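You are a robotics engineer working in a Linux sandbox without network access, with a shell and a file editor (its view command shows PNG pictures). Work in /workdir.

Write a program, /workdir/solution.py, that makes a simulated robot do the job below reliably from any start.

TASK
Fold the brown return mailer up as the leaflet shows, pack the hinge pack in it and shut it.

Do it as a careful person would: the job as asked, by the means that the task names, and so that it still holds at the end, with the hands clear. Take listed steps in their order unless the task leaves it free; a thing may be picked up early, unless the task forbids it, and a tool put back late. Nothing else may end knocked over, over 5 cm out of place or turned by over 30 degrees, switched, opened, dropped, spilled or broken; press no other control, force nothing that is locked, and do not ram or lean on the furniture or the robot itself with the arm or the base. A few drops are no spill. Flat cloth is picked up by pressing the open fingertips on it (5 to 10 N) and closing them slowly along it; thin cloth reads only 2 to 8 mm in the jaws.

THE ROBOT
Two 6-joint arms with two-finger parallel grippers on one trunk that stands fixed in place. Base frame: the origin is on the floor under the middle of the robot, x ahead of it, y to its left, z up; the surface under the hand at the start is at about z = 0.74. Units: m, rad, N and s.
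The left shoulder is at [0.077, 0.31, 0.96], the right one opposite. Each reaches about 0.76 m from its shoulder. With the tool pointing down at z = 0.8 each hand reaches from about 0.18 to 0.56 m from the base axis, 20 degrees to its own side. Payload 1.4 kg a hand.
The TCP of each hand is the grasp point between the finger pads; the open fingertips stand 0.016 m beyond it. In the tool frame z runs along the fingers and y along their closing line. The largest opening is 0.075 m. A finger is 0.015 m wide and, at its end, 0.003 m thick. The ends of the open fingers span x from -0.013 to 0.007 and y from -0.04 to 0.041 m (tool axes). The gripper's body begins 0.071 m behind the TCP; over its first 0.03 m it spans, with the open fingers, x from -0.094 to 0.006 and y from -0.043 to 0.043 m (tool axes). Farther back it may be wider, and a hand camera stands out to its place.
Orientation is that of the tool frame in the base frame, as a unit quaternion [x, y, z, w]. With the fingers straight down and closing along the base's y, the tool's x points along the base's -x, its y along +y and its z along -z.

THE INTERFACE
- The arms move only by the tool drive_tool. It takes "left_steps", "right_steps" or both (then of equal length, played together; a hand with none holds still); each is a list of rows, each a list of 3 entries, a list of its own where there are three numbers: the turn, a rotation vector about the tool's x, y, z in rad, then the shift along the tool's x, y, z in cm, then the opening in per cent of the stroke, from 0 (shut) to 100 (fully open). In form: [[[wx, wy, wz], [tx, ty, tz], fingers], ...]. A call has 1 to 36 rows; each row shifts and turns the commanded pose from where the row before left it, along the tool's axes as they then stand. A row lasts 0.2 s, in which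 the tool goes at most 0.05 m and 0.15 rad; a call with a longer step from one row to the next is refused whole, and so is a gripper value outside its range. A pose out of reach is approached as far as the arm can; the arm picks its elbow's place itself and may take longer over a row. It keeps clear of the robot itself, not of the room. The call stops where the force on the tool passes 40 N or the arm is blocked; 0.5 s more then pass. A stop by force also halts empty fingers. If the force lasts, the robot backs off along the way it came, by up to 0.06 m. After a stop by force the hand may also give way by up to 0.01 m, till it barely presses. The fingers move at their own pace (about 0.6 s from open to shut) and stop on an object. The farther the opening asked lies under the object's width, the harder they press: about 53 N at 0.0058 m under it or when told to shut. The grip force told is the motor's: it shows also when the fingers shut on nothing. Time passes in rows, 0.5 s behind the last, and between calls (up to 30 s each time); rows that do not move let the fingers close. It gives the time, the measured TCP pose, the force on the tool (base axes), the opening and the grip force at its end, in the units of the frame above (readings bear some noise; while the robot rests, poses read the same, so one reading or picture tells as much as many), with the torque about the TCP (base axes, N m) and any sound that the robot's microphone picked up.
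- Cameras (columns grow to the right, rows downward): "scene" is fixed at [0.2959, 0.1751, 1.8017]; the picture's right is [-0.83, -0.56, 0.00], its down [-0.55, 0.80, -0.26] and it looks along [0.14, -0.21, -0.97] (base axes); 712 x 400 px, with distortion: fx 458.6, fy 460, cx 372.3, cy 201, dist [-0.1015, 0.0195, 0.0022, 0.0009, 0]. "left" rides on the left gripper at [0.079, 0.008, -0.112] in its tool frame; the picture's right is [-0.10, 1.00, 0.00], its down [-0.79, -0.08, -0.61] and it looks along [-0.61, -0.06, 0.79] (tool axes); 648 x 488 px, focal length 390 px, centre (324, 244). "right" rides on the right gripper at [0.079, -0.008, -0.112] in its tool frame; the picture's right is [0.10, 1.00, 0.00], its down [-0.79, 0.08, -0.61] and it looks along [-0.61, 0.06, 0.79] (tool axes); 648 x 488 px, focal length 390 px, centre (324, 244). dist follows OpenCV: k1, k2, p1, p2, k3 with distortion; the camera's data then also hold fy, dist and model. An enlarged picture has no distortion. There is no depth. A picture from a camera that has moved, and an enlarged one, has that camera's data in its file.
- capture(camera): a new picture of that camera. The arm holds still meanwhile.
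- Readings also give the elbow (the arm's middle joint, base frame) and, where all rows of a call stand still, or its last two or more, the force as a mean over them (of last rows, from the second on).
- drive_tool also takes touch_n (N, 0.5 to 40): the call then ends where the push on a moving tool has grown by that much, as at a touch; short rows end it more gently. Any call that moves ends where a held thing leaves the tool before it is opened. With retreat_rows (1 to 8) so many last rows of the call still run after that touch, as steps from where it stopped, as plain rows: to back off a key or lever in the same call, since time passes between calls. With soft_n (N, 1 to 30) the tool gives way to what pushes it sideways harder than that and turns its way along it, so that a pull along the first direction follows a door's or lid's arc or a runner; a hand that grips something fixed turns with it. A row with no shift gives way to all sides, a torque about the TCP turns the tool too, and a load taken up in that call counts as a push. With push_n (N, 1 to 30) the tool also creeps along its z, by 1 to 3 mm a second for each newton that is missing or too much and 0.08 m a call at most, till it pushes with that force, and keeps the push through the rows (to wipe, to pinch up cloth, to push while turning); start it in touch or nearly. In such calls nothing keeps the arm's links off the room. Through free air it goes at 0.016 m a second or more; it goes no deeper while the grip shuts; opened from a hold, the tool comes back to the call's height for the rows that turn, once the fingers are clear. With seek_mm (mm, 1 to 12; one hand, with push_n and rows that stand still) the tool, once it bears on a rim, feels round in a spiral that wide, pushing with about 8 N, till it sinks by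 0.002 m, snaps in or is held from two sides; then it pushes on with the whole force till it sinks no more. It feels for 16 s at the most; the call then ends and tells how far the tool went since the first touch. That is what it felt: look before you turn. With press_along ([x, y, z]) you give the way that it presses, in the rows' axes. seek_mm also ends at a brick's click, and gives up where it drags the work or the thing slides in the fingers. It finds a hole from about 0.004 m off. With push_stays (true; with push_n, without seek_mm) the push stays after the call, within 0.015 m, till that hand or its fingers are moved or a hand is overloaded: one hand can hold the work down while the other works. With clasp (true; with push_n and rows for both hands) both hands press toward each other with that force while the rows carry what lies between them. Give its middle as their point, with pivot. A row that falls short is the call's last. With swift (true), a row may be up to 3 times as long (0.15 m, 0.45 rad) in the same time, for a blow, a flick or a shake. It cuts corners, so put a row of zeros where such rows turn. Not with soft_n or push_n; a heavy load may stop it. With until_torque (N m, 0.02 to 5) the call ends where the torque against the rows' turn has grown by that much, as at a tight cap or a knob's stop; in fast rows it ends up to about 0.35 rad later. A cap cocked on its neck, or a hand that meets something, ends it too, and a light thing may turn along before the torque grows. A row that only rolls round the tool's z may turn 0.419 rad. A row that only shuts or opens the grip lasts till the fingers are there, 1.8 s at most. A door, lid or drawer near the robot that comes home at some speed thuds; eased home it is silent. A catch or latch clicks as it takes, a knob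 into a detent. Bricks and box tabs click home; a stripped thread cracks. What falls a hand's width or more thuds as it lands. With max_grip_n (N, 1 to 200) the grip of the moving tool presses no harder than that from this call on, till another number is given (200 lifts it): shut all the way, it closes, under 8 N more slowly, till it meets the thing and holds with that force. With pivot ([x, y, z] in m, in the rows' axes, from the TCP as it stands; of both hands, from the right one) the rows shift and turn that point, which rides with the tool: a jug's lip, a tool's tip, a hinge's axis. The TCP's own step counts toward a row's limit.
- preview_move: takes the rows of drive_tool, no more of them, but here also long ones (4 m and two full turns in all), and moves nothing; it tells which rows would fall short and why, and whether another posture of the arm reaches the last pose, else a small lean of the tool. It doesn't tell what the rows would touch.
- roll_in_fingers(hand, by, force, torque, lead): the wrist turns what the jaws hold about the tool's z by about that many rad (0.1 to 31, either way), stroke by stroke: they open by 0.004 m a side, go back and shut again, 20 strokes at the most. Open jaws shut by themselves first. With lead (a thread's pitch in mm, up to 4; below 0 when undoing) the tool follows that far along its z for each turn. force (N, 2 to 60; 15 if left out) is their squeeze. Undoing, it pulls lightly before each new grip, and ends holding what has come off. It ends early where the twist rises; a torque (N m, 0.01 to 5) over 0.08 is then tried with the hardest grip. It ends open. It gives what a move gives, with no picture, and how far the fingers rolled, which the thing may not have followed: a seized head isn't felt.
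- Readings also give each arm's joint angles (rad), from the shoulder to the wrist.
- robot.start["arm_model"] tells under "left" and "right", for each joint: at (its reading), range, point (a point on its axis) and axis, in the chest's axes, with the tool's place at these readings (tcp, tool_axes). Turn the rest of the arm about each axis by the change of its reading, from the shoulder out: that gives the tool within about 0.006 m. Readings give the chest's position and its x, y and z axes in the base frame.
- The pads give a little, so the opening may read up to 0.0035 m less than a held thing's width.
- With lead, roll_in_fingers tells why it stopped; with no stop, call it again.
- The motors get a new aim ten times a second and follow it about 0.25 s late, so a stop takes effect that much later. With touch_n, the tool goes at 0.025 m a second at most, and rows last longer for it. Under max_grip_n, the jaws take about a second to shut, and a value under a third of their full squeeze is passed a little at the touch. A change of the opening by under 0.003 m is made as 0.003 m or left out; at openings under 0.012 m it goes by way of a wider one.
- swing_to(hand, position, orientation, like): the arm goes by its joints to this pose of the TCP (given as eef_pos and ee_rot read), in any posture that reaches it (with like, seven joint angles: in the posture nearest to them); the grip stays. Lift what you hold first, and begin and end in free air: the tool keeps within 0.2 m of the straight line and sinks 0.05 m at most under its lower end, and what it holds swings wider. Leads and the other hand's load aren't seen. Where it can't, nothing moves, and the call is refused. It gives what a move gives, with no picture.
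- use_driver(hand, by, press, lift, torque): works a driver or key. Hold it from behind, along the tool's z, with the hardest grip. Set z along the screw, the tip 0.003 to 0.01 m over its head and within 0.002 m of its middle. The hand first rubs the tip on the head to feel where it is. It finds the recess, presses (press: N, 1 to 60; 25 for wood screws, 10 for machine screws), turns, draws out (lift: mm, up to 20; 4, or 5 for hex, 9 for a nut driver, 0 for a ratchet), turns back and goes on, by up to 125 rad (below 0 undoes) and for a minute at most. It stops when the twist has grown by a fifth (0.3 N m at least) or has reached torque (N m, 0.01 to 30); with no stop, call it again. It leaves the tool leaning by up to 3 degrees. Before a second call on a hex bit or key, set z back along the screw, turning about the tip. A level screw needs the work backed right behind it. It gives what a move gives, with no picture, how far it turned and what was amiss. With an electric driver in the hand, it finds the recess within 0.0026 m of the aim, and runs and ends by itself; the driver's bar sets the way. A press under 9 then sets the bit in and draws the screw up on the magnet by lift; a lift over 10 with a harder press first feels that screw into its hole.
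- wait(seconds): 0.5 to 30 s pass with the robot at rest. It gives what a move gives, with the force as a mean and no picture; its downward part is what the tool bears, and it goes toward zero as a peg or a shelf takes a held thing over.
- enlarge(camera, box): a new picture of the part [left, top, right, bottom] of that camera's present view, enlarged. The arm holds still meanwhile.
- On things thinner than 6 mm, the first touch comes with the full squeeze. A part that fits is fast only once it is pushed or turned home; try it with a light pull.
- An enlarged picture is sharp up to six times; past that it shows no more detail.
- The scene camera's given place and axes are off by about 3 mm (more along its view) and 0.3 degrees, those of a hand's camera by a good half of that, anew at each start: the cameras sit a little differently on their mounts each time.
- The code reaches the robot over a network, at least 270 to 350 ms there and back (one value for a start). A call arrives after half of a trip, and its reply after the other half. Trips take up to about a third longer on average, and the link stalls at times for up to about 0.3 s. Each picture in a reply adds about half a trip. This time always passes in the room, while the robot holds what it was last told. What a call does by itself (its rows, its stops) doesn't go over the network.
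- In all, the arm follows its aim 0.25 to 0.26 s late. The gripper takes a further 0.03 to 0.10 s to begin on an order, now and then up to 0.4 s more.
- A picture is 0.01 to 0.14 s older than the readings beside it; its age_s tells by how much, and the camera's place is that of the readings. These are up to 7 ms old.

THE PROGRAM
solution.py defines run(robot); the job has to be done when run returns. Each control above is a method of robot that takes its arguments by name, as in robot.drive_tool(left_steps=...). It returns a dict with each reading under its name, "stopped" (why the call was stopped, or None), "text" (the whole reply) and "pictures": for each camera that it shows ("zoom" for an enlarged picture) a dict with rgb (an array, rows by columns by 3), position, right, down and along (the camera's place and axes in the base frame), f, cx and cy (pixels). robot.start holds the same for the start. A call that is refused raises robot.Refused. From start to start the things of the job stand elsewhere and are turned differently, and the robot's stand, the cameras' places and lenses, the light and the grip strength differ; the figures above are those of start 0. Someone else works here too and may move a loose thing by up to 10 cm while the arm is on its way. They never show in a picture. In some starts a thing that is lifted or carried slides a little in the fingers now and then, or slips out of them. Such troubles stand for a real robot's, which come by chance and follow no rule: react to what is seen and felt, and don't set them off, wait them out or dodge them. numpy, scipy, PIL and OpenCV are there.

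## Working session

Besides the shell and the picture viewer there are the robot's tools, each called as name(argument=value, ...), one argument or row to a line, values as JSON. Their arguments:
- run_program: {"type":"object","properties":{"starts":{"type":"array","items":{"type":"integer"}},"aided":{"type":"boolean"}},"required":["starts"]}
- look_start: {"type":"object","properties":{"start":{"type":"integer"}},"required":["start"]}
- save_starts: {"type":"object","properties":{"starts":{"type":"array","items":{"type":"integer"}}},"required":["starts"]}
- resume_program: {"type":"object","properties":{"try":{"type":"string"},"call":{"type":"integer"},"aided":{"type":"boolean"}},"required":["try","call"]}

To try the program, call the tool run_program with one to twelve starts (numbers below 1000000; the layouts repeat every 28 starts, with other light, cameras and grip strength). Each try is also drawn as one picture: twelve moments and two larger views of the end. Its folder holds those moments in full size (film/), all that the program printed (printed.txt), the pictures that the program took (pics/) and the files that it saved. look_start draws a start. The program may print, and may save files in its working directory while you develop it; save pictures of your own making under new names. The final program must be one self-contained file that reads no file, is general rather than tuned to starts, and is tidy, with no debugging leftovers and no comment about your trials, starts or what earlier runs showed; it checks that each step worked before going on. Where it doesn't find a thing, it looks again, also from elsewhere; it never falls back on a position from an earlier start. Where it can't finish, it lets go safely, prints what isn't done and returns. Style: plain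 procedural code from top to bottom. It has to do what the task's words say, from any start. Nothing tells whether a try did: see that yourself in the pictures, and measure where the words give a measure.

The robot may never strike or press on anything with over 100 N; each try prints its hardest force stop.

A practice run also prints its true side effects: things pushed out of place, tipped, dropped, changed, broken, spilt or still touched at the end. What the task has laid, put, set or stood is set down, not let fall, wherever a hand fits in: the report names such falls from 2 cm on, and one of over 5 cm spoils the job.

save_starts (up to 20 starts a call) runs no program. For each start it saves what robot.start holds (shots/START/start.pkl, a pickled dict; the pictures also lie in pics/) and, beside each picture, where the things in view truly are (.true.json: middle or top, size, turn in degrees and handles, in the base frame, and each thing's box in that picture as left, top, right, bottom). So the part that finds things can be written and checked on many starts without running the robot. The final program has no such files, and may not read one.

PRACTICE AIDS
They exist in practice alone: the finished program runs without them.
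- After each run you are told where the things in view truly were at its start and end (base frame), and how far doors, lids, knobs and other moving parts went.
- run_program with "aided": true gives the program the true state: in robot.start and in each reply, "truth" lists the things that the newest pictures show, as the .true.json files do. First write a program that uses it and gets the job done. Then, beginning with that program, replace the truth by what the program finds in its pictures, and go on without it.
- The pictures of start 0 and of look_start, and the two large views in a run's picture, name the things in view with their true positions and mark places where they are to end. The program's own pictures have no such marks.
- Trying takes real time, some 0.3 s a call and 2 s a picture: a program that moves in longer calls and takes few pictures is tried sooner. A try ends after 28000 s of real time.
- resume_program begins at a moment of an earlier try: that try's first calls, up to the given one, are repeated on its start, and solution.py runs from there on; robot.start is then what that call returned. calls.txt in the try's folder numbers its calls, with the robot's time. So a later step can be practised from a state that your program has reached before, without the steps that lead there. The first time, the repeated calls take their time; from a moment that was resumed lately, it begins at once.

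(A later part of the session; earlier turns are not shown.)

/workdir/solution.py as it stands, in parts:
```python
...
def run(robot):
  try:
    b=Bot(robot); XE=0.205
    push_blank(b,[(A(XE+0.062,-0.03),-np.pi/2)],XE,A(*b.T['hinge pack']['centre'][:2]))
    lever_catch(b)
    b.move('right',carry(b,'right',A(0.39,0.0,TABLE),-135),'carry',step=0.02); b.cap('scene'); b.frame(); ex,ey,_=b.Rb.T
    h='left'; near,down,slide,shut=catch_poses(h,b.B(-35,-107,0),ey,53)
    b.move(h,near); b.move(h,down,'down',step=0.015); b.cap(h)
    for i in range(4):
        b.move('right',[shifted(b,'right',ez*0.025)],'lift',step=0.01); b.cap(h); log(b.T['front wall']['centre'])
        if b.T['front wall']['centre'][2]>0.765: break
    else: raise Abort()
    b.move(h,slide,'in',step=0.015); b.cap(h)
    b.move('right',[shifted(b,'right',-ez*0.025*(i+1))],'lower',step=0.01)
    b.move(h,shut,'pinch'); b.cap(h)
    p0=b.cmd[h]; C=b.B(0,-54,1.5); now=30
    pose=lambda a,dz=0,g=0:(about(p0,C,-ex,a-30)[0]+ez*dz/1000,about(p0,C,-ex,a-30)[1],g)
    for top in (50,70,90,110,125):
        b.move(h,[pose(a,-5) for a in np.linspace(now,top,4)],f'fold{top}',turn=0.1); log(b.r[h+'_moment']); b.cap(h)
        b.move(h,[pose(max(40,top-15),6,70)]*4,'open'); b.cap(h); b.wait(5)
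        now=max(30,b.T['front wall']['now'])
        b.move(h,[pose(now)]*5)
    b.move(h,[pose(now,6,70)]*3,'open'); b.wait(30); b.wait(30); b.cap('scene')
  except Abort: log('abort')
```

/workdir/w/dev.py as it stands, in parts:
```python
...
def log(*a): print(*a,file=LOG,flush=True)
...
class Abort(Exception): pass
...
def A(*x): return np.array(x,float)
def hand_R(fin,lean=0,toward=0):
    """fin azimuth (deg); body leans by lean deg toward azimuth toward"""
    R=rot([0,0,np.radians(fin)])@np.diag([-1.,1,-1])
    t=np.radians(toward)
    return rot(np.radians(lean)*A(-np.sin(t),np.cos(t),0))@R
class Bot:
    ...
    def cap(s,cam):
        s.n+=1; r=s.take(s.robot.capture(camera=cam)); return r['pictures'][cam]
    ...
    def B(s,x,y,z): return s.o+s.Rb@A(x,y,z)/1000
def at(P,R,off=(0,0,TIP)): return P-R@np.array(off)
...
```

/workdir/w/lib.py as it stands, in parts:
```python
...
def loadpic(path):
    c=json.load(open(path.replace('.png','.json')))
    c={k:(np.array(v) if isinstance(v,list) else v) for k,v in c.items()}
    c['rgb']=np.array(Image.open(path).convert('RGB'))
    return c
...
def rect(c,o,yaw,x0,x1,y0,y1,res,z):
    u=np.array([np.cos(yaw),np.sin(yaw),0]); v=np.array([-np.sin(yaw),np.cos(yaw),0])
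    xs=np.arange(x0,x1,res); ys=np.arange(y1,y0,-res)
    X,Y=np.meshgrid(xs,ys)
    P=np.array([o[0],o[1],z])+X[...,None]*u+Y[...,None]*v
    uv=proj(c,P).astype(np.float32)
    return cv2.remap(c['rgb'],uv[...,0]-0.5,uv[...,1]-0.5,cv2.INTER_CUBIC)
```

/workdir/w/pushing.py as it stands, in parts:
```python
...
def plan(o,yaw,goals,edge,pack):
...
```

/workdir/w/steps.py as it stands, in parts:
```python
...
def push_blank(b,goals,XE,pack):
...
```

```bash
cd /workdir; cat w/steps.py; cat w/pushing.py; cat w/kin.py; cat w/lib.py; cat w/L; cat w/mont.py
```

```text
from dev import *
import pushing as PU
ez=A(0,0,1)
def azim(v): return np.degrees(np.arctan2(v[1],v[0]))
def push_blank(b,goals,XE,pack):
    last=None
    for k in range(14):
        b.frame(); o=b.o[:2]; yaw=np.radians(b.yaw); m=PU.miss(o,yaw,goals)
        if m<0.012: break
        h,path,n,o1,y1=PU.plan(o,yaw,goals,XE,pack)
        if last and last!=h: home(b,last)
        last=h; sh=PU.SHOULDER[h]; far=np.linalg.norm(path-sh,axis=1).max(); rad=azim(path[3]-sh)
        side=1 if np.cross(np.r_[path[3]-sh,0],np.r_[n,0])[2]<0 else -1
        R=hand_R(rad+90*side,np.clip((far-0.45)/0.15*28,0,28),rad+180) if far>0.46 else hand_R(rad+60*side)
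        P=lambda p,z:(at(A(p[0],p[1],TABLE+z),R),R,0)
        p0=b.cmd[h][0].copy(); p0[2]=max(p0[2],0.80)
        d=path[-1]-path[-2]; d*=0.006/np.linalg.norm(d)
        b.move(h,[(p0,b.cmd[h][1],0),P(path[0],0.04),P(path[0],0.01)],step=0.03)
        b.move(h,[P(path[0],-0.006)]+[P(p,-0.006) for p in path[1:-1]]+[P(path[-1]+d,-0.006),P(path[-1]+d,-0.006),P(path[-1]-d,0.01),P(path[-1]-d,0.04)],f'push->{I(o1*1000)} {np.degrees(y1):.0f}',step=0.015)
    if last: home(b,last)
def home(b,h):
    s=SIDE[h]; p0=b.cmd[h][0].copy(); p0[2]=max(p0[2],0.85); R=hand_R(0)
    b.move(h,[(p0,b.cmd[h][1],None),(A(0.30,0.33*s,0.93),R,None)])

def about(pose,C,axis,deg):
    Q=rot(axis*np.radians(deg)); return (C+Q@(pose[0]-C),Q@pose[1],None)
def aim(h,P,z,y,fin=None):
    """tool along z, closing along +-y; the roll that the arm likes best"""
    Rs=[np.stack([np.cross(k*y,z),k*y,z],1) for k in (1,-1)]
    if fin is not None: return max(Rs,key=lambda R:-R[:,0]@fin)
    return max(Rs,key=lambda R:ik(h,at(P,R),R)[1])
def catch_poses(h,E,u,L,deep=27,g=0.06,dip=30):
    a=np.radians(dip); z=u*np.cos(a)-ez*np.sin(a); n=u*np.sin(a)+ez*np.cos(a)
    R=aim(h,E,z,n); low=lambda g:(0,-np.sign(R[:,1]@n)*g/2,TIP); G=g/0.00075
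    P=lambda du,dz:(at(E+u*du/1000+ez*dz/1000,R,low(g)),R,G)
    T=E+u*L/1000-z*(L-deep)/1000+ez*0.002
    shut=[(at(T,R,low(k)),R,k/0.00075) for k in (0.05,0.04,0.03,0.02,0.01)]+[(at(T,R,low(0.003)),R,0)]*4
    return [P(-25,60),P(-15,25)],[P(-13,4)],[P(deep+3,6)],shut
def carry(b,h,o,yaw,lift=0.0,n=4):
    p,R=b.cmd[h]; d=(yaw-b.yaw+180)%360-180; out=[]
    for t in np.linspace(0,1,n+1)[1:]:
        Q=rot(ez*np.radians(d*t)); out.append((b.o+(o-b.o)*t+Q@(p-b.o)+ez*lift*t,Q@R,None))
    b.o,b.yaw,b.Rb=o,yaw,rot(ez*np.radians(yaw))
    return out
def shifted(b,h,d,g=None): return (b.cmd[h][0]+d,b.cmd[h][1],g)
def lever_catch(b):
    b.frame(); ex,ey,_=b.Rb.T
    Rp=hand_R(-60,35,0); P=b.B(-40,-93,3)
    b.move('left',[(at(A(0.28,P[1],0.82),Rp),Rp,0),(at(P+A(0.02,0,0.025),Rp),Rp,0),(at(P+ez*0.004,Rp),Rp,0)],'over',step=0.03)
    h='right'; near,down,slide,shut=catch_poses(h,b.B(127,172,0),-ex,45)
    b.move(h,near); b.move(h,down,'down',step=0.015); b.cap(h)
    b.move('left',[(at(P-ez*0.018,Rp),Rp,0)],'lever',step=0.004); b.cap(h); b.cap('scene')
    if b.T['']['tilt']<5: raise Abort()
    b.move(h,slide,'in',step=0.015); b.cap(h)
    b.move('left',[(at(P+ez*0.004,Rp),Rp,0)],'unlever',step=0.004)
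    b.move('left',[(at(P+A(0.02,0,0.025),Rp),Rp,0),(at(A(0.28,P[1],0.82),Rp),Rp,0)]); home(b,'left')
    b.move(h,shut,'pinch'); b.cap(h)
import numpy as np, cv2
from kin import *
HALF=[(0,-96),(8,-99),(11,-107),(91,-107),(91,-105),(116,-103),(140.5,-88),(140.5,-60),(140.5,-55.8),(147.8,-55.8),(147.8,-51.5),(205.2,-48.6),
      (205.2,48.6),(147.8,51.5),(147.8,55.8),(140.5,55.8),(140.5,88),(116,103),(91,105),(91,108),(83,110.5),(96,114),(108,124),(119,139),(127,153.5),(127,191),(83,206),(83,213.8),(78,213.8),(78,239),(72,254),(56,260.6),(0,260.6)]
OUTLINE=np.array(HALF+[(-x,y) for x,y in HALF[-2:0:-1]])/1000
CENTROID=np.array([0,0.0535]); GYRATION=0.15
def turn2(a):
    c,s=np.cos(a),np.sin(a); return np.stack([np.stack([c,-s],-1),np.stack([s,c],-1)],-2)
def strokes():
    spots=[((35,-107),(0,1)),((70,-107),(0,1)),((105,-104),(-0.08,1)),((140.5,-78),(-1,0)),((140.5,78),(-1,0)),((184,-50),(0,1)),((184,50),(0,-1)),
           ((207,0),(-1,0)),((207,-30),(-1,0)),((207,30),(-1,0)),((127,172),(-1,0)),((108,197),(-0.32,-0.95)),((115,133),(-0.8,0.6)),((78,232),(-1,0)),((40,260.6),(0,-1)),((0,260.6),(0,-1))]
    spots+=[((-p[0],p[1]),(-n[0],n[1])) for p,n in spots if p[0]]
    out=[]
    for p,n in spots:
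        p=np.array(p)/1000; n=np.array(n,float); r=p-CENTROID
        for a in (-0.3,0,0.3):
            f=turn2(a)@n; w=(r[0]*f[1]-r[1]*f[0])/GYRATION**2+1e-6
            speed=np.linalg.norm(f+w*np.array([-r[1],r[0]]))
            for length in (0.012,0.02,0.03,0.045,0.06,0.08,0.1,0.125,0.15,0.18):
                t=np.linspace(0,length/speed,5); pole=CENTROID+np.array([-f[1],f[0]])/w
                shift=pole-turn2(w*t)@pole
                out.append((w*t,shift,shift+turn2(w*t)@p,p-n*0.02,n))
    return [np.array(x) for x in zip(*out)]
TURNS,SHIFTS,PATHS,ENTRIES,NORMALS=strokes()
SHOULDER={h:np.array([0.06,0.3*s]) for h,s in SIDE.items()}
def options(o,yaw,edge,pack):
    M=turn2(yaw); path=o+np.concatenate([ENTRIES[:,None],PATHS],1)@M.T
    reach=np.array([np.linalg.norm(path-SHOULDER[h],axis=2).max(1) for h in SIDE])
    os_=o+SHIFTS@M.T; yaws=yaw+TURNS
    c=os_+turn2(yaws)@CENTROID
    ok=(reach.min(0)<0.6)&(path[:,:,0].min(1)>max(edge+0.025,0.235))&(c[:,:,0].min(1)>edge+0.13)&(c[:,:,0].max(1)<max(c[0,0,0]+0.01,edge+0.26))
    if pack is not None:
        local=((pack-os_)[...,None,:]@turn2(yaws))[...,0,:]
        gap=np.linalg.norm(local[:,:,None]-OUTLINE,axis=3).min(2)
        ok&=(gap.min(1)>min(0.08,gap[0,0]-0.002))&(np.linalg.norm(path-pack,axis=2).min(1)>0.11)
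    return ok,os_[:,-1],yaws[:,-1],path,reach.argmin(0)
def miss(o,yaw,goals):
    best=np.inf
    for go,gy in goals:
        d=(o+turn2(yaw)@CENTROID)-(go+turn2(gy)@CENTROID); a=(yaw-gy+np.pi)%(2*np.pi)-np.pi
        best=np.minimum(best,np.sqrt(d[...,0]**2+(0.5*d[...,1])**2+(0.16*a)**2))
    return best
def plan(o,yaw,goals,edge,pack):
    ok,o1,y1,path,hand=options(o,yaw,edge,pack)
    first=np.where(ok,miss(o1,y1,goals),np.inf); best=None
    order=np.argsort(first); order=order[np.isfinite(first[order])]
    for i in np.r_[order[:25],order[25::12]]:
        ok2,o2,y2,_,_=options(o1[i],y1[i],edge,None)
        score=min(first[i],np.where(ok2,miss(o2,y2,goals),np.inf).min()+0.003)+0.25*first[i]
        if best is None or score<best[0]: best=(score,i)
    i=best[1]
    return list(SIDE)[hand[i]],path[i],turn2(yaw)@NORMALS[i],o1[i],y1[i]
if __name__=='__main__':
    import json,glob,time
    XE=dict(zip(range(28),[.205,.25,.2,.205,.3,.25,.2,.3,.205,.25,.2,.2,.3,.25,.2,.2,.3,.2,.25,.2,.25,.2,.25,.2,.2,.3,.2,.25]))
    rng=np.random.default_rng(0)
    for s in range(28):
        t=json.load(open(glob.glob(f'/workdir/shots/{s}/**/*scene*.true.json',recursive=True)[0])); t=t if isinstance(t,list) else t['things']
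        d={x['name']:x for x in t}; o=np.array(d['brown return mailer']['centre'][:2]); yaw=np.radians(d['brown return mailer']['yaw'])
        e=XE[s]; goals=[(np.array([e+0.155,-0.02]),np.pi)]; pack=np.array([0.6,d['hinge pack']['centre'][1]+0.13]); t0=time.time()
        for k in range(25):
            if miss(o,yaw,goals)<0.012: break
            h,path,n,o,yaw=plan(o,yaw,goals,e,pack); o=o+rng.normal(0,0.004,2); yaw+=rng.normal(0,0.02)
        print(s,k,np.round(o,3),round(np.degrees(yaw)),round(time.time()-t0,1),end=' | ')
import numpy as np
from scipy.spatial.transform import Rotation as Rot
SIDE={'left':1.0,'right':-1.0}
LO=np.array([-2.583,-1.536,0.035,-1.536,0.035,-2.059]); HI=np.array([3.019,2.059,3.054,1.536,3.107,2.059])
UPPER,FORE,FORE_OFF,LINK=0.264,0.2522,0.2400,0.0737
WRIST=np.array([-0.0438,0,-0.1666])
def rot(v): return Rot.from_rotvec(v).as_matrix()
def fk(h,q):
    s=SIDE[h]; yaw=-s*q[0]
    er=np.array([np.cos(yaw),np.sin(yaw),0]); ez=np.array([0,0,1.]); et=np.cross(ez,er)
    d=lambda a: np.sin(a)*er+np.cos(a)*ez
    S=np.array([0.06,0.3*s,0.96])+0.02*er
    E=S+UPPER*d(q[1]); J=E+FORE*d(q[1]+q[2]-FORE_OFF); a=q[1]+q[2]+q[3]
    W=J+LINK*d(a)
    R=np.stack([d(a+np.pi/2),et,d(a)],1)
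    R=R@rot([-s*(q[4]-np.pi/2),0,0])@rot([0,0,-s*q[5]])
    return W-R@WRIST,R,(S,E,J,W)
def ik(h,p,R):
    s=SIDE[h]; W=p+R@WRIST
    v=W-np.array([0.06,0.3*s,0.96]); yaw=np.arctan2(v[1],v[0])
    er=np.array([np.cos(yaw),np.sin(yaw),0]); ez=np.array([0,0,1.]); et=np.cross(ez,er)
    z=R[:,2]; a=np.arctan2(z@er,z@ez)%(2*np.pi)
    d=lambda a: np.sin(a)*er+np.cos(a)*ez
    b=np.arcsin(np.clip(-z@et,-1,1))
    R0=np.stack([d(a+np.pi/2),et,d(a)],1)@rot([b,0,0])
    M=R0.T@R; c=np.arctan2(M[1,0],M[0,0])
    j=v-0.02*er-LINK*d(a); r,zz=j@er,j[2]; L=np.hypot(r,zz)
    cb=(L*L-UPPER**2-FORE**2)/(2*UPPER*FORE)
    bend=np.arccos(np.clip(cb,-1,1))
    q1=np.arctan2(r,zz)-np.arctan2(FORE*np.sin(bend),UPPER+FORE*np.cos(bend))
    q2=bend+FORE_OFF
    q=np.array([-s*yaw,q1,q2,a-q1-q2,np.pi/2-s*b,-s*c])
    margin=min((q-LO).min(),(HI-q).min(),(UPPER+FORE-L)*10)
    return q,margin
if __name__=='__main__':
    import pickle
    for st in range(4):
        d=pickle.load(open(f'/workdir/shots/{st}/start.pkl','rb'))
        for h in SIDE:
            q=np.array(d[h+'_joint angles'])[[0,1,3,4,5,6]]
            p,R,_=fk(h,q); R1=Rot.from_quat(d[h+'_ee_rot']).as_matrix()
            print(h,np.round(p-d[h+'_eef_pos'],4),np.round(Rot.from_matrix(R.T@R1).as_rotvec(),3),np.round(ik(h,np.array(d[h+'_eef_pos']),R1)[0]-q,3))
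    q=np.array([-0.426, 0.592, 1.016, 1.497, 1.569, -0.117]); p,R,_=fk('right',q); print(p,Rot.from_matrix(R).as_quat())
    for h in SIDE:
        m=d['arm_model'][h]; rng=np.random.default_rng(0)
        q=np.array(m['at'])+rng.normal(0,0.4,7); q[2]=0
        p=np.array(m['tcp']); R=np.array(m['tool_axes']).T
        for i in range(6,-1,-1):
            if i==2: continue
            Q=rot(np.array(m['axis'][i])*(q[i]-m['at'][i])); p=Q@(p-m['point'][i])+m['point'][i]; R=Q@R
        p2,R2,_=fk(h,q[[0,1,3,4,5,6]]); print(p+[0,0,0.96]-p2,Rot.from_matrix(R.T@R2).as_rotvec(), ik(h,p2,R2)[0]-q[[0,1,3,4,5,6]])
    for x in (0.3,0.4,0.5,0.6):
        print(x,[round(ik('right',np.array([x,y,0.76]),np.diag([-1.,1,-1]))[1],2) for y in (-0.3,-0.2,-0.1,0,0.1,0.2)])
def jac(h,q):
    p,R,_=fk(h,q); J=np.zeros((6,6))
    for i in range(6):
        d=np.zeros(6); d[i]=1e-5; p1,R1,_=fk(h,q+d)
        J[:3,i]=(p1-p)/1e-5; J[3:,i]=Rot.from_matrix(R1@R.T).as_rotvec()/1e-5
    return J
import numpy as np, json, cv2, pickle
from PIL import Image
def loadpic(path):
    c=json.load(open(path.replace('.png','.json')))
    c={k:(np.array(v) if isinstance(v,list) else v) for k,v in c.items()}
    c['rgb']=np.array(Image.open(path).convert('RGB'))
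    return c
def proj(c,P):
    P=np.asarray(P,float)
    d=P-c['position']
    z=d@c['along']; x=d@c['right']/z; y=d@c['down']/z
    if c.get('dist') is not None:
        k1,k2,p1,p2,k3=c['dist']; r2=x*x+y*y; g=1+k1*r2+k2*r2*r2+k3*r2**3
        x,y=x*g+2*p1*x*y+p2*(r2+2*x*x), y*g+p1*(r2+2*y*y)+2*p2*x*y
    return np.stack([c['cx']+c['f']*x, c['cy']+c.get('fy',c['f'])*y],-1)
def rect(c,o,yaw,x0,x1,y0,y1,res,z):
    u=np.array([np.cos(yaw),np.sin(yaw),0]); v=np.array([-np.sin(yaw),np.cos(yaw),0])
    xs=np.arange(x0,x1,res); ys=np.arange(y1,y0,-res)
    X,Y=np.meshgrid(xs,ys)
    P=np.array([o[0],o[1],z])+X[...,None]*u+Y[...,None]*v
    uv=proj(c,P).astype(np.float32)
    return cv2.remap(c['rgb'],uv[...,0]-0.5,uv[...,1]-0.5,cv2.INTER_CUBIC)
#!/bin/bash
cat $(ls -d /workdir/runs/* | tail -1)/log.txt | cut -c1-${1:-230}
import sys,glob
from PIL import Image, ImageDraw
def mont(fs,out,cols=2,scale=1.0):
    ims=[Image.open(x).convert('RGB') for x in fs]
    w=int(max(i.width for i in ims)*scale); h=int(max(i.height for i in ims)*scale)
    W=Image.new('RGB',(w*cols,h*((len(ims)+cols-1)//cols)))
    for i,(im,f) in enumerate(zip(ims,fs)):
        im=im.resize((int(im.width*scale),int(im.height*scale)),Image.LANCZOS)
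        ImageDraw.Draw(im).text((3,3),f.split('/')[-1],fill=(255,0,0))
        W.paste(im,((i%cols)*w,(i//cols)*h))
    W.save(out)
if __name__=='__main__':
    mont(sys.argv[3:],'/workdir/w/m.png',int(sys.argv[1]),float(sys.argv[2]))
```

View /workdir/start0/pics/000_scene.png

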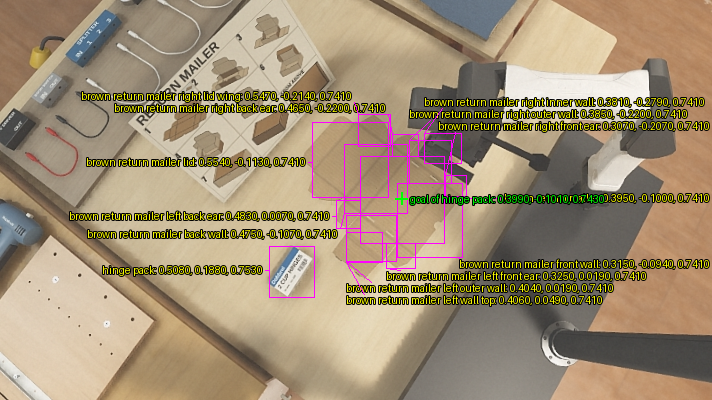

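```bash
cd /workdir; w/L; ls runs/022_start0 runs/022_start0/*/ | head -50; cat runs/022_start0/calls.txt | cut -c1-150 | head -40
```

```text
[2] 10s push->(301 -16) -96 r (485 -150 792) e(1 -0 3) F(-2 -1 -3) g0.0   |296 -30 742 y-98 t0
[5] 21s push->(284 -30) -92 l (346 152 793) e(1 -2 3) F(2 0 -1) g0.0   |285 -32 742 y-93 t0
[8] 31s push->(282 -26) -89 r (510 -110 791) e(2 1 5) F(6 2 -2) g0.0   |283 -29 741 y-90 t0
[11] 42s push->(283 -40) -91 l (361 108 792) e(1 -3 4) F(-0 0 -1) g0.0   |283 -29 741 y-90 t0
[13] 47s push->(283 -40) -91 l (360 109 792) e(2 -3 4) F(0 1 -1) g0.0   |283 -29 741 y-90 t0
[15] 52s push->(283 -40) -91 l (362 107 792) e(0 -2 4) F(4 -2 -3) g0.0   |282 -33 741 y-90 t0
[18] 62s push->(282 -22) -89 r (361 -170 792) e(0 2 4) F(0 -0 -2) g0.0   |281 -28 742 y-90 t0
runs/022_start0:
calls.txt
film
film.png
hist.pkl
log.txt
pics
printed.txt
solution.py

runs/022_start0/film/:
00_0s.png
01_10s.png
02_18s.png
03_24s.png
04_31s.png
05_38s.png
06_38s.png
07_43s.png
08_49s.png
09_55s.png
10_62s.png
11_62s.png

runs/022_start0/pics/:
000_left.json
000_left.png
000_right.json
000_right.png
000_scene.json
000_scene.png
1 4.4 s drive_tool
2 9.7 s drive_tool
3 13.2 s drive_tool
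4 17.7 s drive_tool
5 21.3 s drive_tool
6 23.9 s drive_tool
7 27.6 s drive_tool
8 31.3 s drive_tool
9 34.6 s drive_tool
10 37.9 s drive_tool
11 41.5 s drive_tool
12 43.3 s drive_tool
13 46.9 s drive_tool
14 48.7 s drive_tool
15 52.3 s drive_tool
16 55.0 s drive_tool
17 57.9 s drive_tool
18 61.6 s drive_tool
```

```bash
cd /workdir; python3 - <<'E'
s=open('w/pushing.py').read()
s=s.replace("(c[:,:,0].min(1)>edge+0.13)","(c[:,:,0].min(1)>edge+0.10)")
s=s.replace("    i=best[1]\n","    if best is None: return None\n    i=best[1]\n")
open('w/pushing.py','w').write(s)
s=open('w/steps.py').read()
s=s.replace("        h,path,n,o1,y1=PU.plan(o,yaw,goals,XE,pack)\n","        pl=PU.plan(o,yaw,goals,XE,pack)\n        if pl is None: log('no stroke'); raise Abort()\n        h,path,n,o1,y1=pl\n")
open('w/steps.py','w').write(s)
E
```

```text
(no output)
```

run_program(
  starts=[0],
  aided=true,
)

```text
start 0: the program ran to its end; ended at 47 s after 15 calls; force stops 1, the hardest at 40 N; side effects: none; picture: runs/023_start0/film.png
truly, at the start (base frame, m): brown return mailer middle [0.395, -0.1, 0.741], turned -95.0 degrees; hinge pack middle [0.508, 0.188, 0.753], turned -88.0 degrees; brown return mailer inside top [0.399, -0.101, 0.743], turned -95.0 degrees; brown return mailer right front ear middle [0.307, -0.207, 0.741], turned to -0.0 degrees (shut 90.0, open 0.0); brown return mailer front wall middle [0.315, -0.094, 0.741], turned to -0.0 degrees (shut 90.0, open 0.0); brown return mailer right outer wall middle [0.385, -0.22, 0.741], turned to -0.0 degrees (shut 90.0, open 0.0); brown return mailer right wall top middle [0.383, -0.25, 0.741], turned to 0.0 degrees (shut 90.0, open 0.0); brown return mailer right inner wall middle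 [0.381, -0.279, 0.741], turned to 0.0 degrees (shut 90.0, open 0.0); brown return mailer right back ear middle [0.465, -0.22, 0.741], turned to 0.0 degrees (shut 90.0, open 0.0); brown return mailer left front ear middle [0.325, 0.019, 0.741], turned to -0.0 degrees (shut 90.0, open 0.0); brown return mailer back wall middle [0.475, -0.107, 0.741], turned to -0.0 degrees (shut 90.0, open 0.0); brown return mailer left outer wall middle [0.404, 0.019, 0.741], turned to -0.0 degrees (shut 90.0, open 0.0); brown return mailer left wall top middle [0.406, 0.049, 0.741], turned to 0.0 degrees (shut 90.0, open 0.0); brown return mailer right lid wing middle [0.547, -0.214, 0.741], turned to 0.0 degrees (shut 90.0, open 0.0); brown return mailer left back ear middle [0.483, 0.007, 0.741], turned to 0.0 degrees (shut 90.0, open 0.0); brown return mailer lid middle [0.554, -0.113, 0.741], turned to -0.0 degrees (shut 90.0, open 0.0)
truly, at the end (base frame, m): brown return mailer middle [0.268, -0.043, 0.742], turned -92.0 degrees; hinge pack middle [0.508, 0.188, 0.753], turned -88.0 degrees; brown return mailer inside top [0.272, -0.044, 0.743], turned -92.0 degrees; brown return mailer right inner wall middle [0.261, -0.222, 0.742], turned to 0.0 degrees (shut 90.0, open 0.0); brown return mailer right wall top middle [0.262, -0.193, 0.742], turned to 0.0 degrees (shut 90.0, open 0.0); brown return mailer left inner wall middle [0.276, 0.136, 0.742], turned to -0.0 degrees (shut 90.0, open 0.0); brown return mailer right outer wall middle [0.263, -0.163, 0.742], turned to -0.0 degrees (shut 90.0, open 0.0); brown return mailer right back ear middle [0.343, -0.16, 0.742], turned to 0.1 degrees (shut 90.0, open 0.0); brown return mailer left wall top middle [0.275, 0.106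, 0.742], turned to 0.0 degrees (shut 90.0, open 0.0); brown return mailer right front ear middle [0.184, -0.153, 0.742], turned to 0.0 degrees (shut 90.0, open 0.0); brown return mailer right lid wing middle [0.424, -0.151, 0.742], turned to -0.0 degrees (shut 90.0, open 0.0); brown return mailer left outer wall middle [0.274, 0.076, 0.742], turned to 0.0 degrees (shut 90.0, open 0.0); brown return mailer left back ear middle [0.352, 0.066, 0.742], turned to 0.0 degrees (shut 90.0, open 0.0); brown return mailer left front ear middle [0.194, 0.073, 0.742], turned to 0.0 degrees (shut 90.0, open 0.0); brown return mailer back wall middle [0.349, -0.047, 0.742], turned to -0.0 degrees (shut 90.0, open 0.0); brown return mailer left lid wing middle [0.433, 0.051, 0.742], turned to 0.0 degrees (shut 90.0, open 0.0)
truly, parts that move: brown return mailer right front ear turns from 90 (shut) to 0 (open) degrees: -0 at the start, -0 to -0 on the way, 0 at the end; brown return mailer front wall turns from 90 (shut) to 0 (open) degrees: -0 at the start, -0 to -0 on the way, 0 at the end; brown return mailer right outer wall turns from 90 (shut) to 0 (open) degrees: -0 at the start, -0 to -0 on the way, -0 at the end; brown return mailer right wall top turns from 90 (shut) to 0 (open) degrees: 0 at the start, 0 to 0 on the way, 0 at the end; brown return mailer right inner wall turns from 90 (shut) to 0 (open) degrees: 0 at the start, 0 to 0 on the way, 0 at the end; brown return mailer right back ear turns from 90 (shut) to 0 (open) degrees: 0 at the start, 0 to 0.1 on the way, 0.1 at the end; brown return mailer left front ear turns from 90 (shut) to 0 (open) degrees: -0 at the start, -0 to -0 on the way, 0 at the end; brown return mailer back wall turns from 90 (shut) to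 0 (open) degrees: -0 at the start, -0 to -0 on the way, -0 at the end
```

```bash
cd /workdir; w/L
```

```text
[2] 10s push->(283 1) -96 r (466 -134 792) e(1 1 3) F(0 -1 -2) g0.0   |278 -16 742 y-99 t0
[5] 19s push->(269 -42) -92 l (286 212 757) e(0 0 0) F(-2 1 2) g0.0 ol passed its limit at 40 N (the readings are from after the stop); the commanded pose is now the measured one  |278 -16 742 y-99 t0
[7] 24s push->(269 -42) -92 l (277 194 756) e(0 0 0) F(6 9 13) g0.0 oached as far as the arm can: row 9 (row 9: the arm would meet the robot's body; short by 0.007 m and 0.0 rad)  |278 -16 742 y-99 t0
[9] 30s push->(269 -42) -92 l (225 151 793) e(25 18 3) F(-0 -2 -4) g0.0   |279 -66 742 y-91 t0
[12] 38s push->(271 -36) -92 r (343 -186 793) e(2 0 3) F(0 1 0) g0.0   |276 -48 742 y-91 t0
[14] 44s push->(266 -41) -91 r (464 -156 790) e(2 -0 6) F(8 2 -3) g0.0   |268 -43 742 y-92 t0
UNREACHABLE left [0.289 0.    0.833] [ 0.78  1.18  0.77  1.65  1.16 -0.37] -0.11
abort
```

View /workdir/runs/023_start0/film.png

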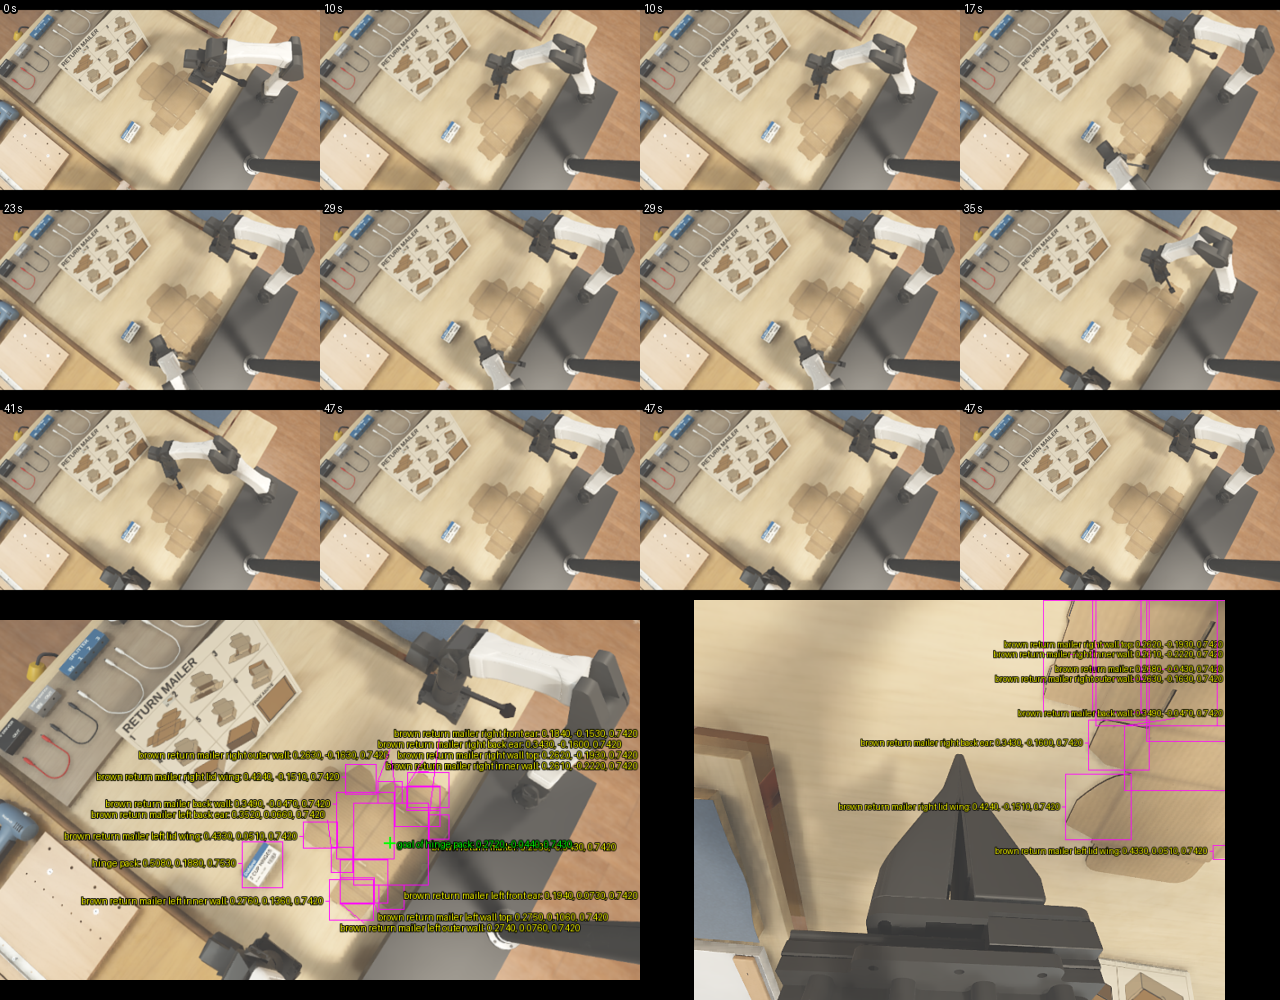

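```bash
cd /workdir; cat runs/023_start0/printed.txt | cut -c1-300 | head
```

```text
(no output)
```

```bash
cd /workdir; python3 - <<'E'
s=open('w/steps.py').read()
s=s.replace("Rp=hand_R(-60,35,0); P=b.B(-40,-93,3)","Rp=hand_R(-60,35,0); R0=hand_R(-60,20,0); P=b.B(-40,-93,3)")
s=s.replace("(at(A(0.28,P[1],0.82),Rp),Rp,0)","(at(A(0.28,P[1],0.81),R0),R0,0)")
open('w/steps.py','w').write(s)
s=open('solution.py').read()
s=s.replace("    push_blank(b,[(A(XE+0.062,-0.03),-np.pi/2)],XE,A(*b.T['hinge pack']['centre'][:2]))\n","    b.cap('scene')\n")
open('solution.py','w').write(s)
E
```

```text
(no output)
```

resume_program(
  try="023_start0",
  call=15,
  aided=true,
)

```text
start 0: the program ran to its end; ended at 60 s after 8 calls; force stops 1, the hardest at 40 N; side effects: mailer front is still touched; picture: runs/024_start0/film.png
truly, at the start (base frame, m): brown return mailer middle [0.395, -0.1, 0.741], turned -95.0 degrees; hinge pack middle [0.508, 0.188, 0.753], turned -88.0 degrees; brown return mailer inside top [0.399, -0.101, 0.743], turned -95.0 degrees; brown return mailer right front ear middle [0.307, -0.207, 0.741], turned to -0.0 degrees (shut 90.0, open 0.0); brown return mailer front wall middle [0.315, -0.094, 0.741], turned to -0.0 degrees (shut 90.0, open 0.0); brown return mailer right outer wall middle [0.385, -0.22, 0.741], turned to -0.0 degrees (shut 90.0, open 0.0); brown return mailer right wall top middle [0.383, -0.25, 0.741], turned to 0.0 degrees (shut 90.0, open 0.0); brown return mailer right inner wall middle [0.381, -0.279, 0.741], turned to 0.0 degrees (shut 90.0, open 0.0); brown return mailer right back ear middle [0.465, -0.22, 0.741], turned to 0.0 degrees (shut 90.0, open 0.0); brown return mailer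 left front ear middle [0.325, 0.019, 0.741], turned to -0.0 degrees (shut 90.0, open 0.0); brown return mailer back wall middle [0.475, -0.107, 0.741], turned to -0.0 degrees (shut 90.0, open 0.0); brown return mailer left outer wall middle [0.404, 0.019, 0.741], turned to -0.0 degrees (shut 90.0, open 0.0); brown return mailer left wall top middle [0.406, 0.049, 0.741], turned to 0.0 degrees (shut 90.0, open 0.0); brown return mailer right lid wing middle [0.547, -0.214, 0.741], turned to 0.0 degrees (shut 90.0, open 0.0); brown return mailer left back ear middle [0.483, 0.007, 0.741], turned to 0.0 degrees (shut 90.0, open 0.0); brown return mailer lid middle [0.554, -0.113, 0.741], turned to -0.0 degrees (shut 90.0, open 0.0)
truly, at the end (base frame, m): brown return mailer middle [0.263, -0.042, 0.742], turned -92.0 degrees; hinge pack middle [0.508, 0.188, 0.753], turned -88.0 degrees; brown return mailer front wall middle [0.183, -0.04, 0.741], turned to 0.0 degrees (shut 90.0, open 0.0); brown return mailer right lid wing middle [0.42, -0.148, 0.742], turned to 0.0 degrees (shut 90.0, open 0.0); brown return mailer left outer wall middle [0.266, 0.078, 0.742], turned to 0.2 degrees (shut 90.0, open 0.0); brown return mailer right back ear middle [0.339, -0.158, 0.742], turned to 0.1 degrees (shut 90.0, open 0.0); brown return mailer left wall top middle [0.267, 0.108, 0.742], turned to 0.1 degrees (shut 90.0, open 0.0); brown return mailer lid middle [0.422, -0.046, 0.742], turned to 0.0 degrees (shut 90.0, open 0.0); brown return mailer tuck flap middle [0.497, -0.049, 0.742], turned to 0.0 degrees (shut 90.0, open 0.0); brown return mailer left inner wall middle [0.268, 0.137, 0.742], turned to -0.0 degrees (shut 90.0, open 0.0); brown return mailer right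 front ear middle [0.18, -0.153, 0.742], turned to 0.0 degrees (shut 90.0, open 0.0); brown return mailer back wall middle [0.343, -0.044, 0.742], turned to -0.0 degrees (shut 90.0, open 0.0); brown return mailer left back ear middle [0.345, 0.069, 0.742], turned to 0.0 degrees (shut 90.0, open 0.0); brown return mailer right outer wall middle [0.259, -0.162, 0.742], turned to 0.0 degrees (shut 90.0, open 0.0); brown return mailer right wall top middle [0.258, -0.192, 0.742], turned to 0.0 degrees (shut 90.0, open 0.0); brown return mailer right inner wall middle [0.258, -0.221, 0.742], turned to 0.0 degrees (shut 90.0, open 0.0)
truly, parts that move: brown return mailer right front ear turns from 90 (shut) to 0 (open) degrees: -0 at the start, -0 to -0 on the way, 0 at the end; brown return mailer front wall turns from 90 (shut) to 0 (open) degrees: -0 at the start, -0 to -0 on the way, 0 at the end; brown return mailer right outer wall turns from 90 (shut) to 0 (open) degrees: -0 at the start, -0 to -0 on the way, 0 at the end; brown return mailer right wall top turns from 90 (shut) to 0 (open) degrees: 0 at the start, 0 to 0 on the way, 0 at the end; brown return mailer right inner wall turns from 90 (shut) to 0 (open) degrees: 0 at the start, 0 to 0 on the way, 0 at the end; brown return mailer right back ear turns from 90 (shut) to 0 (open) degrees: 0 at the start, 0 to 0.1 on the way, 0.1 at the end; brown return mailer left front ear turns from 90 (shut) to 0 (open) degrees: -0 at the start, -0 to 0.1 on the way, 0.1 at the end; brown return mailer back wall turns from 90 (shut) to 0 (open) degrees: -0 at the start, -0 to -0 on the way, -0 at the end
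```

```bash
cd /workdir; w/L
```

```text
[2] 52s over l (190 1 768) e(-5 -1 -7) F(7 -5 5) g0.0   |264 -42 742 y-92 t0
[4] 56s down r (436 -189 782) e(-0 1 -4) F(-5 1 5) g59.7   |264 -42 742 y-92 t0
[6] 59s lever l (189 1 766) e(-4 -1 -28) F(2 1 12) g0.0   |263 -42 742 y-92 t0
abort
```

```bash
cd /workdir; ls runs/024_start0/pics; python3 w/mont.py 2 1 $(ls runs/024_start0/pics/*.png | tail -4); cat runs/024_start0/printed.txt
```

```text
024_scene.json
024_scene.png
029_right.json
029_right.png
031_right.json
031_right.png
032_scene.json
032_scene.png
```

View /workdir/w/m.png

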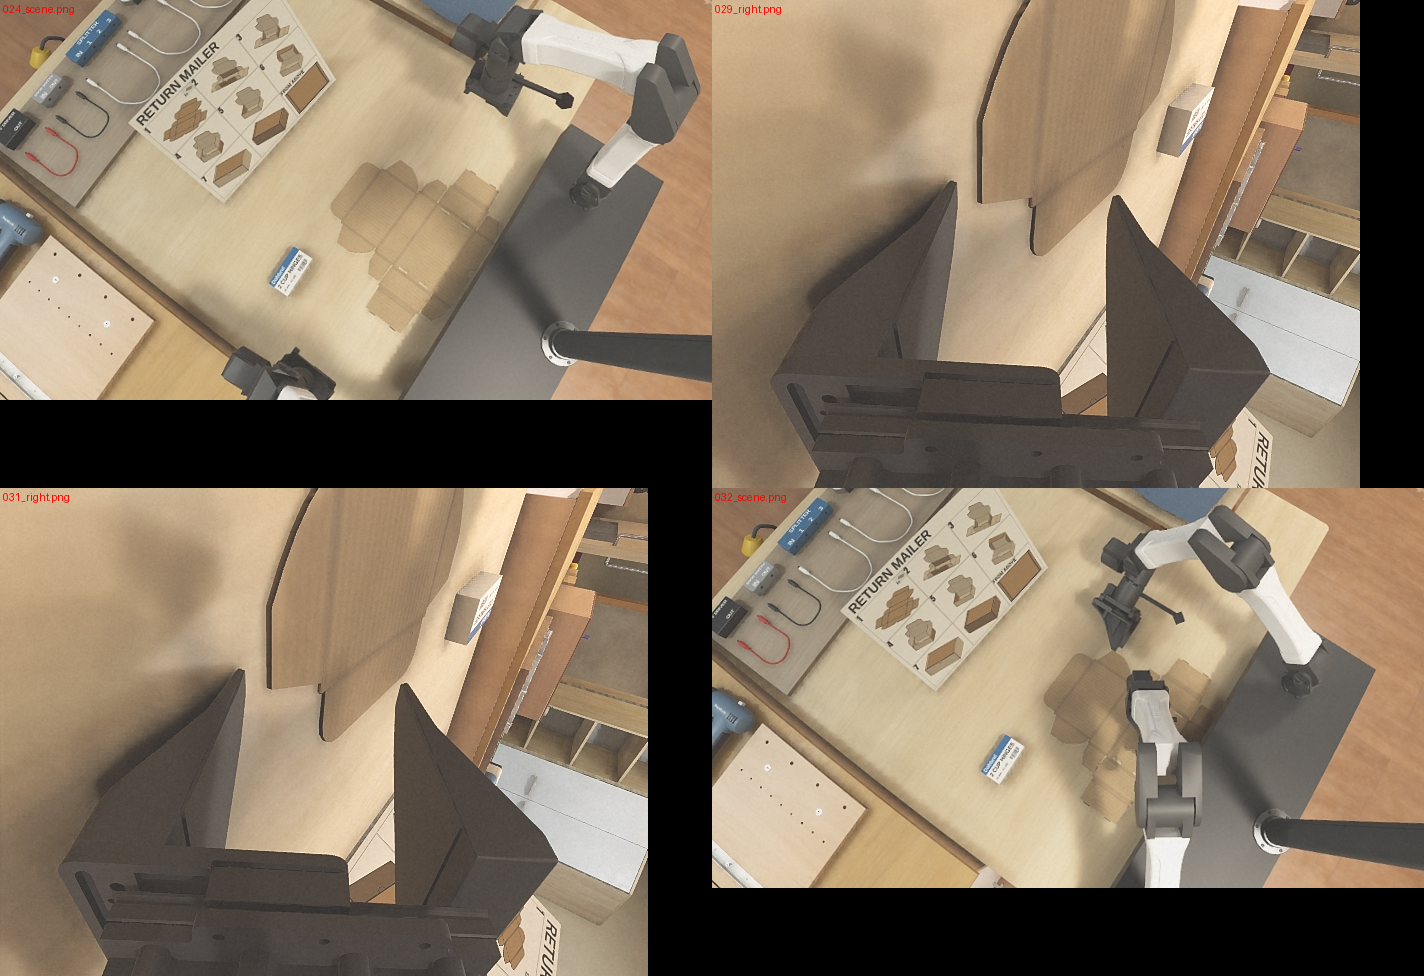

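```bash
cd /workdir; cat w/topv.py; cat > w/t.py <<'E'
import sys; sys.path.insert(0,'/workdir/w')
from lib import *
import glob
from PIL import ImageDraw
tiles=[]
for s in range(28):
    c=loadpic(glob.glob(f'shots/{s}/**/*scene.png',recursive=True)[0])
    im=rect(c,(0,0),np.pi/2,-0.75,0.65,-0.36,-0.06,0.002,0.74)
    im=Image.fromarray(im); d=ImageDraw.Draw(im); d.text((2,2),str(s),fill=(255,0,0))
    for x in (0.15,0.2,0.25,0.3):
        r=(x-0.06)/0.002
        for u in range(0,700,50): d.line([(u,r),(u+4,r)],fill=(0,0,255))
    tiles.append(np.array(im))
for k in range(2):
    t=tiles[14*k:14*k+14]
    Image.fromarray(np.hstack([np.vstack(t[:7]),np.vstack(t[7:])])).save(f'w/e{k}.png')
E
python3 w/t.py
```

```text
import sys; sys.path.insert(0,'/workdir/w')
from lib import *
import glob
def top(s):
    f=sorted(glob.glob(f'/workdir/shots/{s}/**/*scene.png',recursive=True))[0]; c=loadpic(f)
    im=rect(c,(0,0),-np.pi/2,-0.55,0.6,0.1,0.95,0.0035,0.74).copy()
    for x in (0.2,0.3,0.4,0.5,0.6,0.7,0.8):
        v=int((0.95-x)/0.0035); cv2.line(im,(0,v),(12,v),(255,0,0),1); cv2.line(im,(150,v),(164,v),(255,0,0),1)
    for y in (-0.4,-0.2,0,0.2,0.4):
        u=int((0.55-y)/0.0035); cv2.line(im,(u,225),(u,243),(255,0,0),1)
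    cv2.putText(im,str(s),(14,16),0,0.6,(0,0,255),2)
    return im
ims=[top(int(s)) for s in sys.argv[1:]]
while len(ims)%5: ims.append(ims[0]*0)
Image.fromarray(np.vstack([np.hstack(ims[i:i+5]) for i in range(0,len(ims),5)])).save('/workdir/w/m.png')
```

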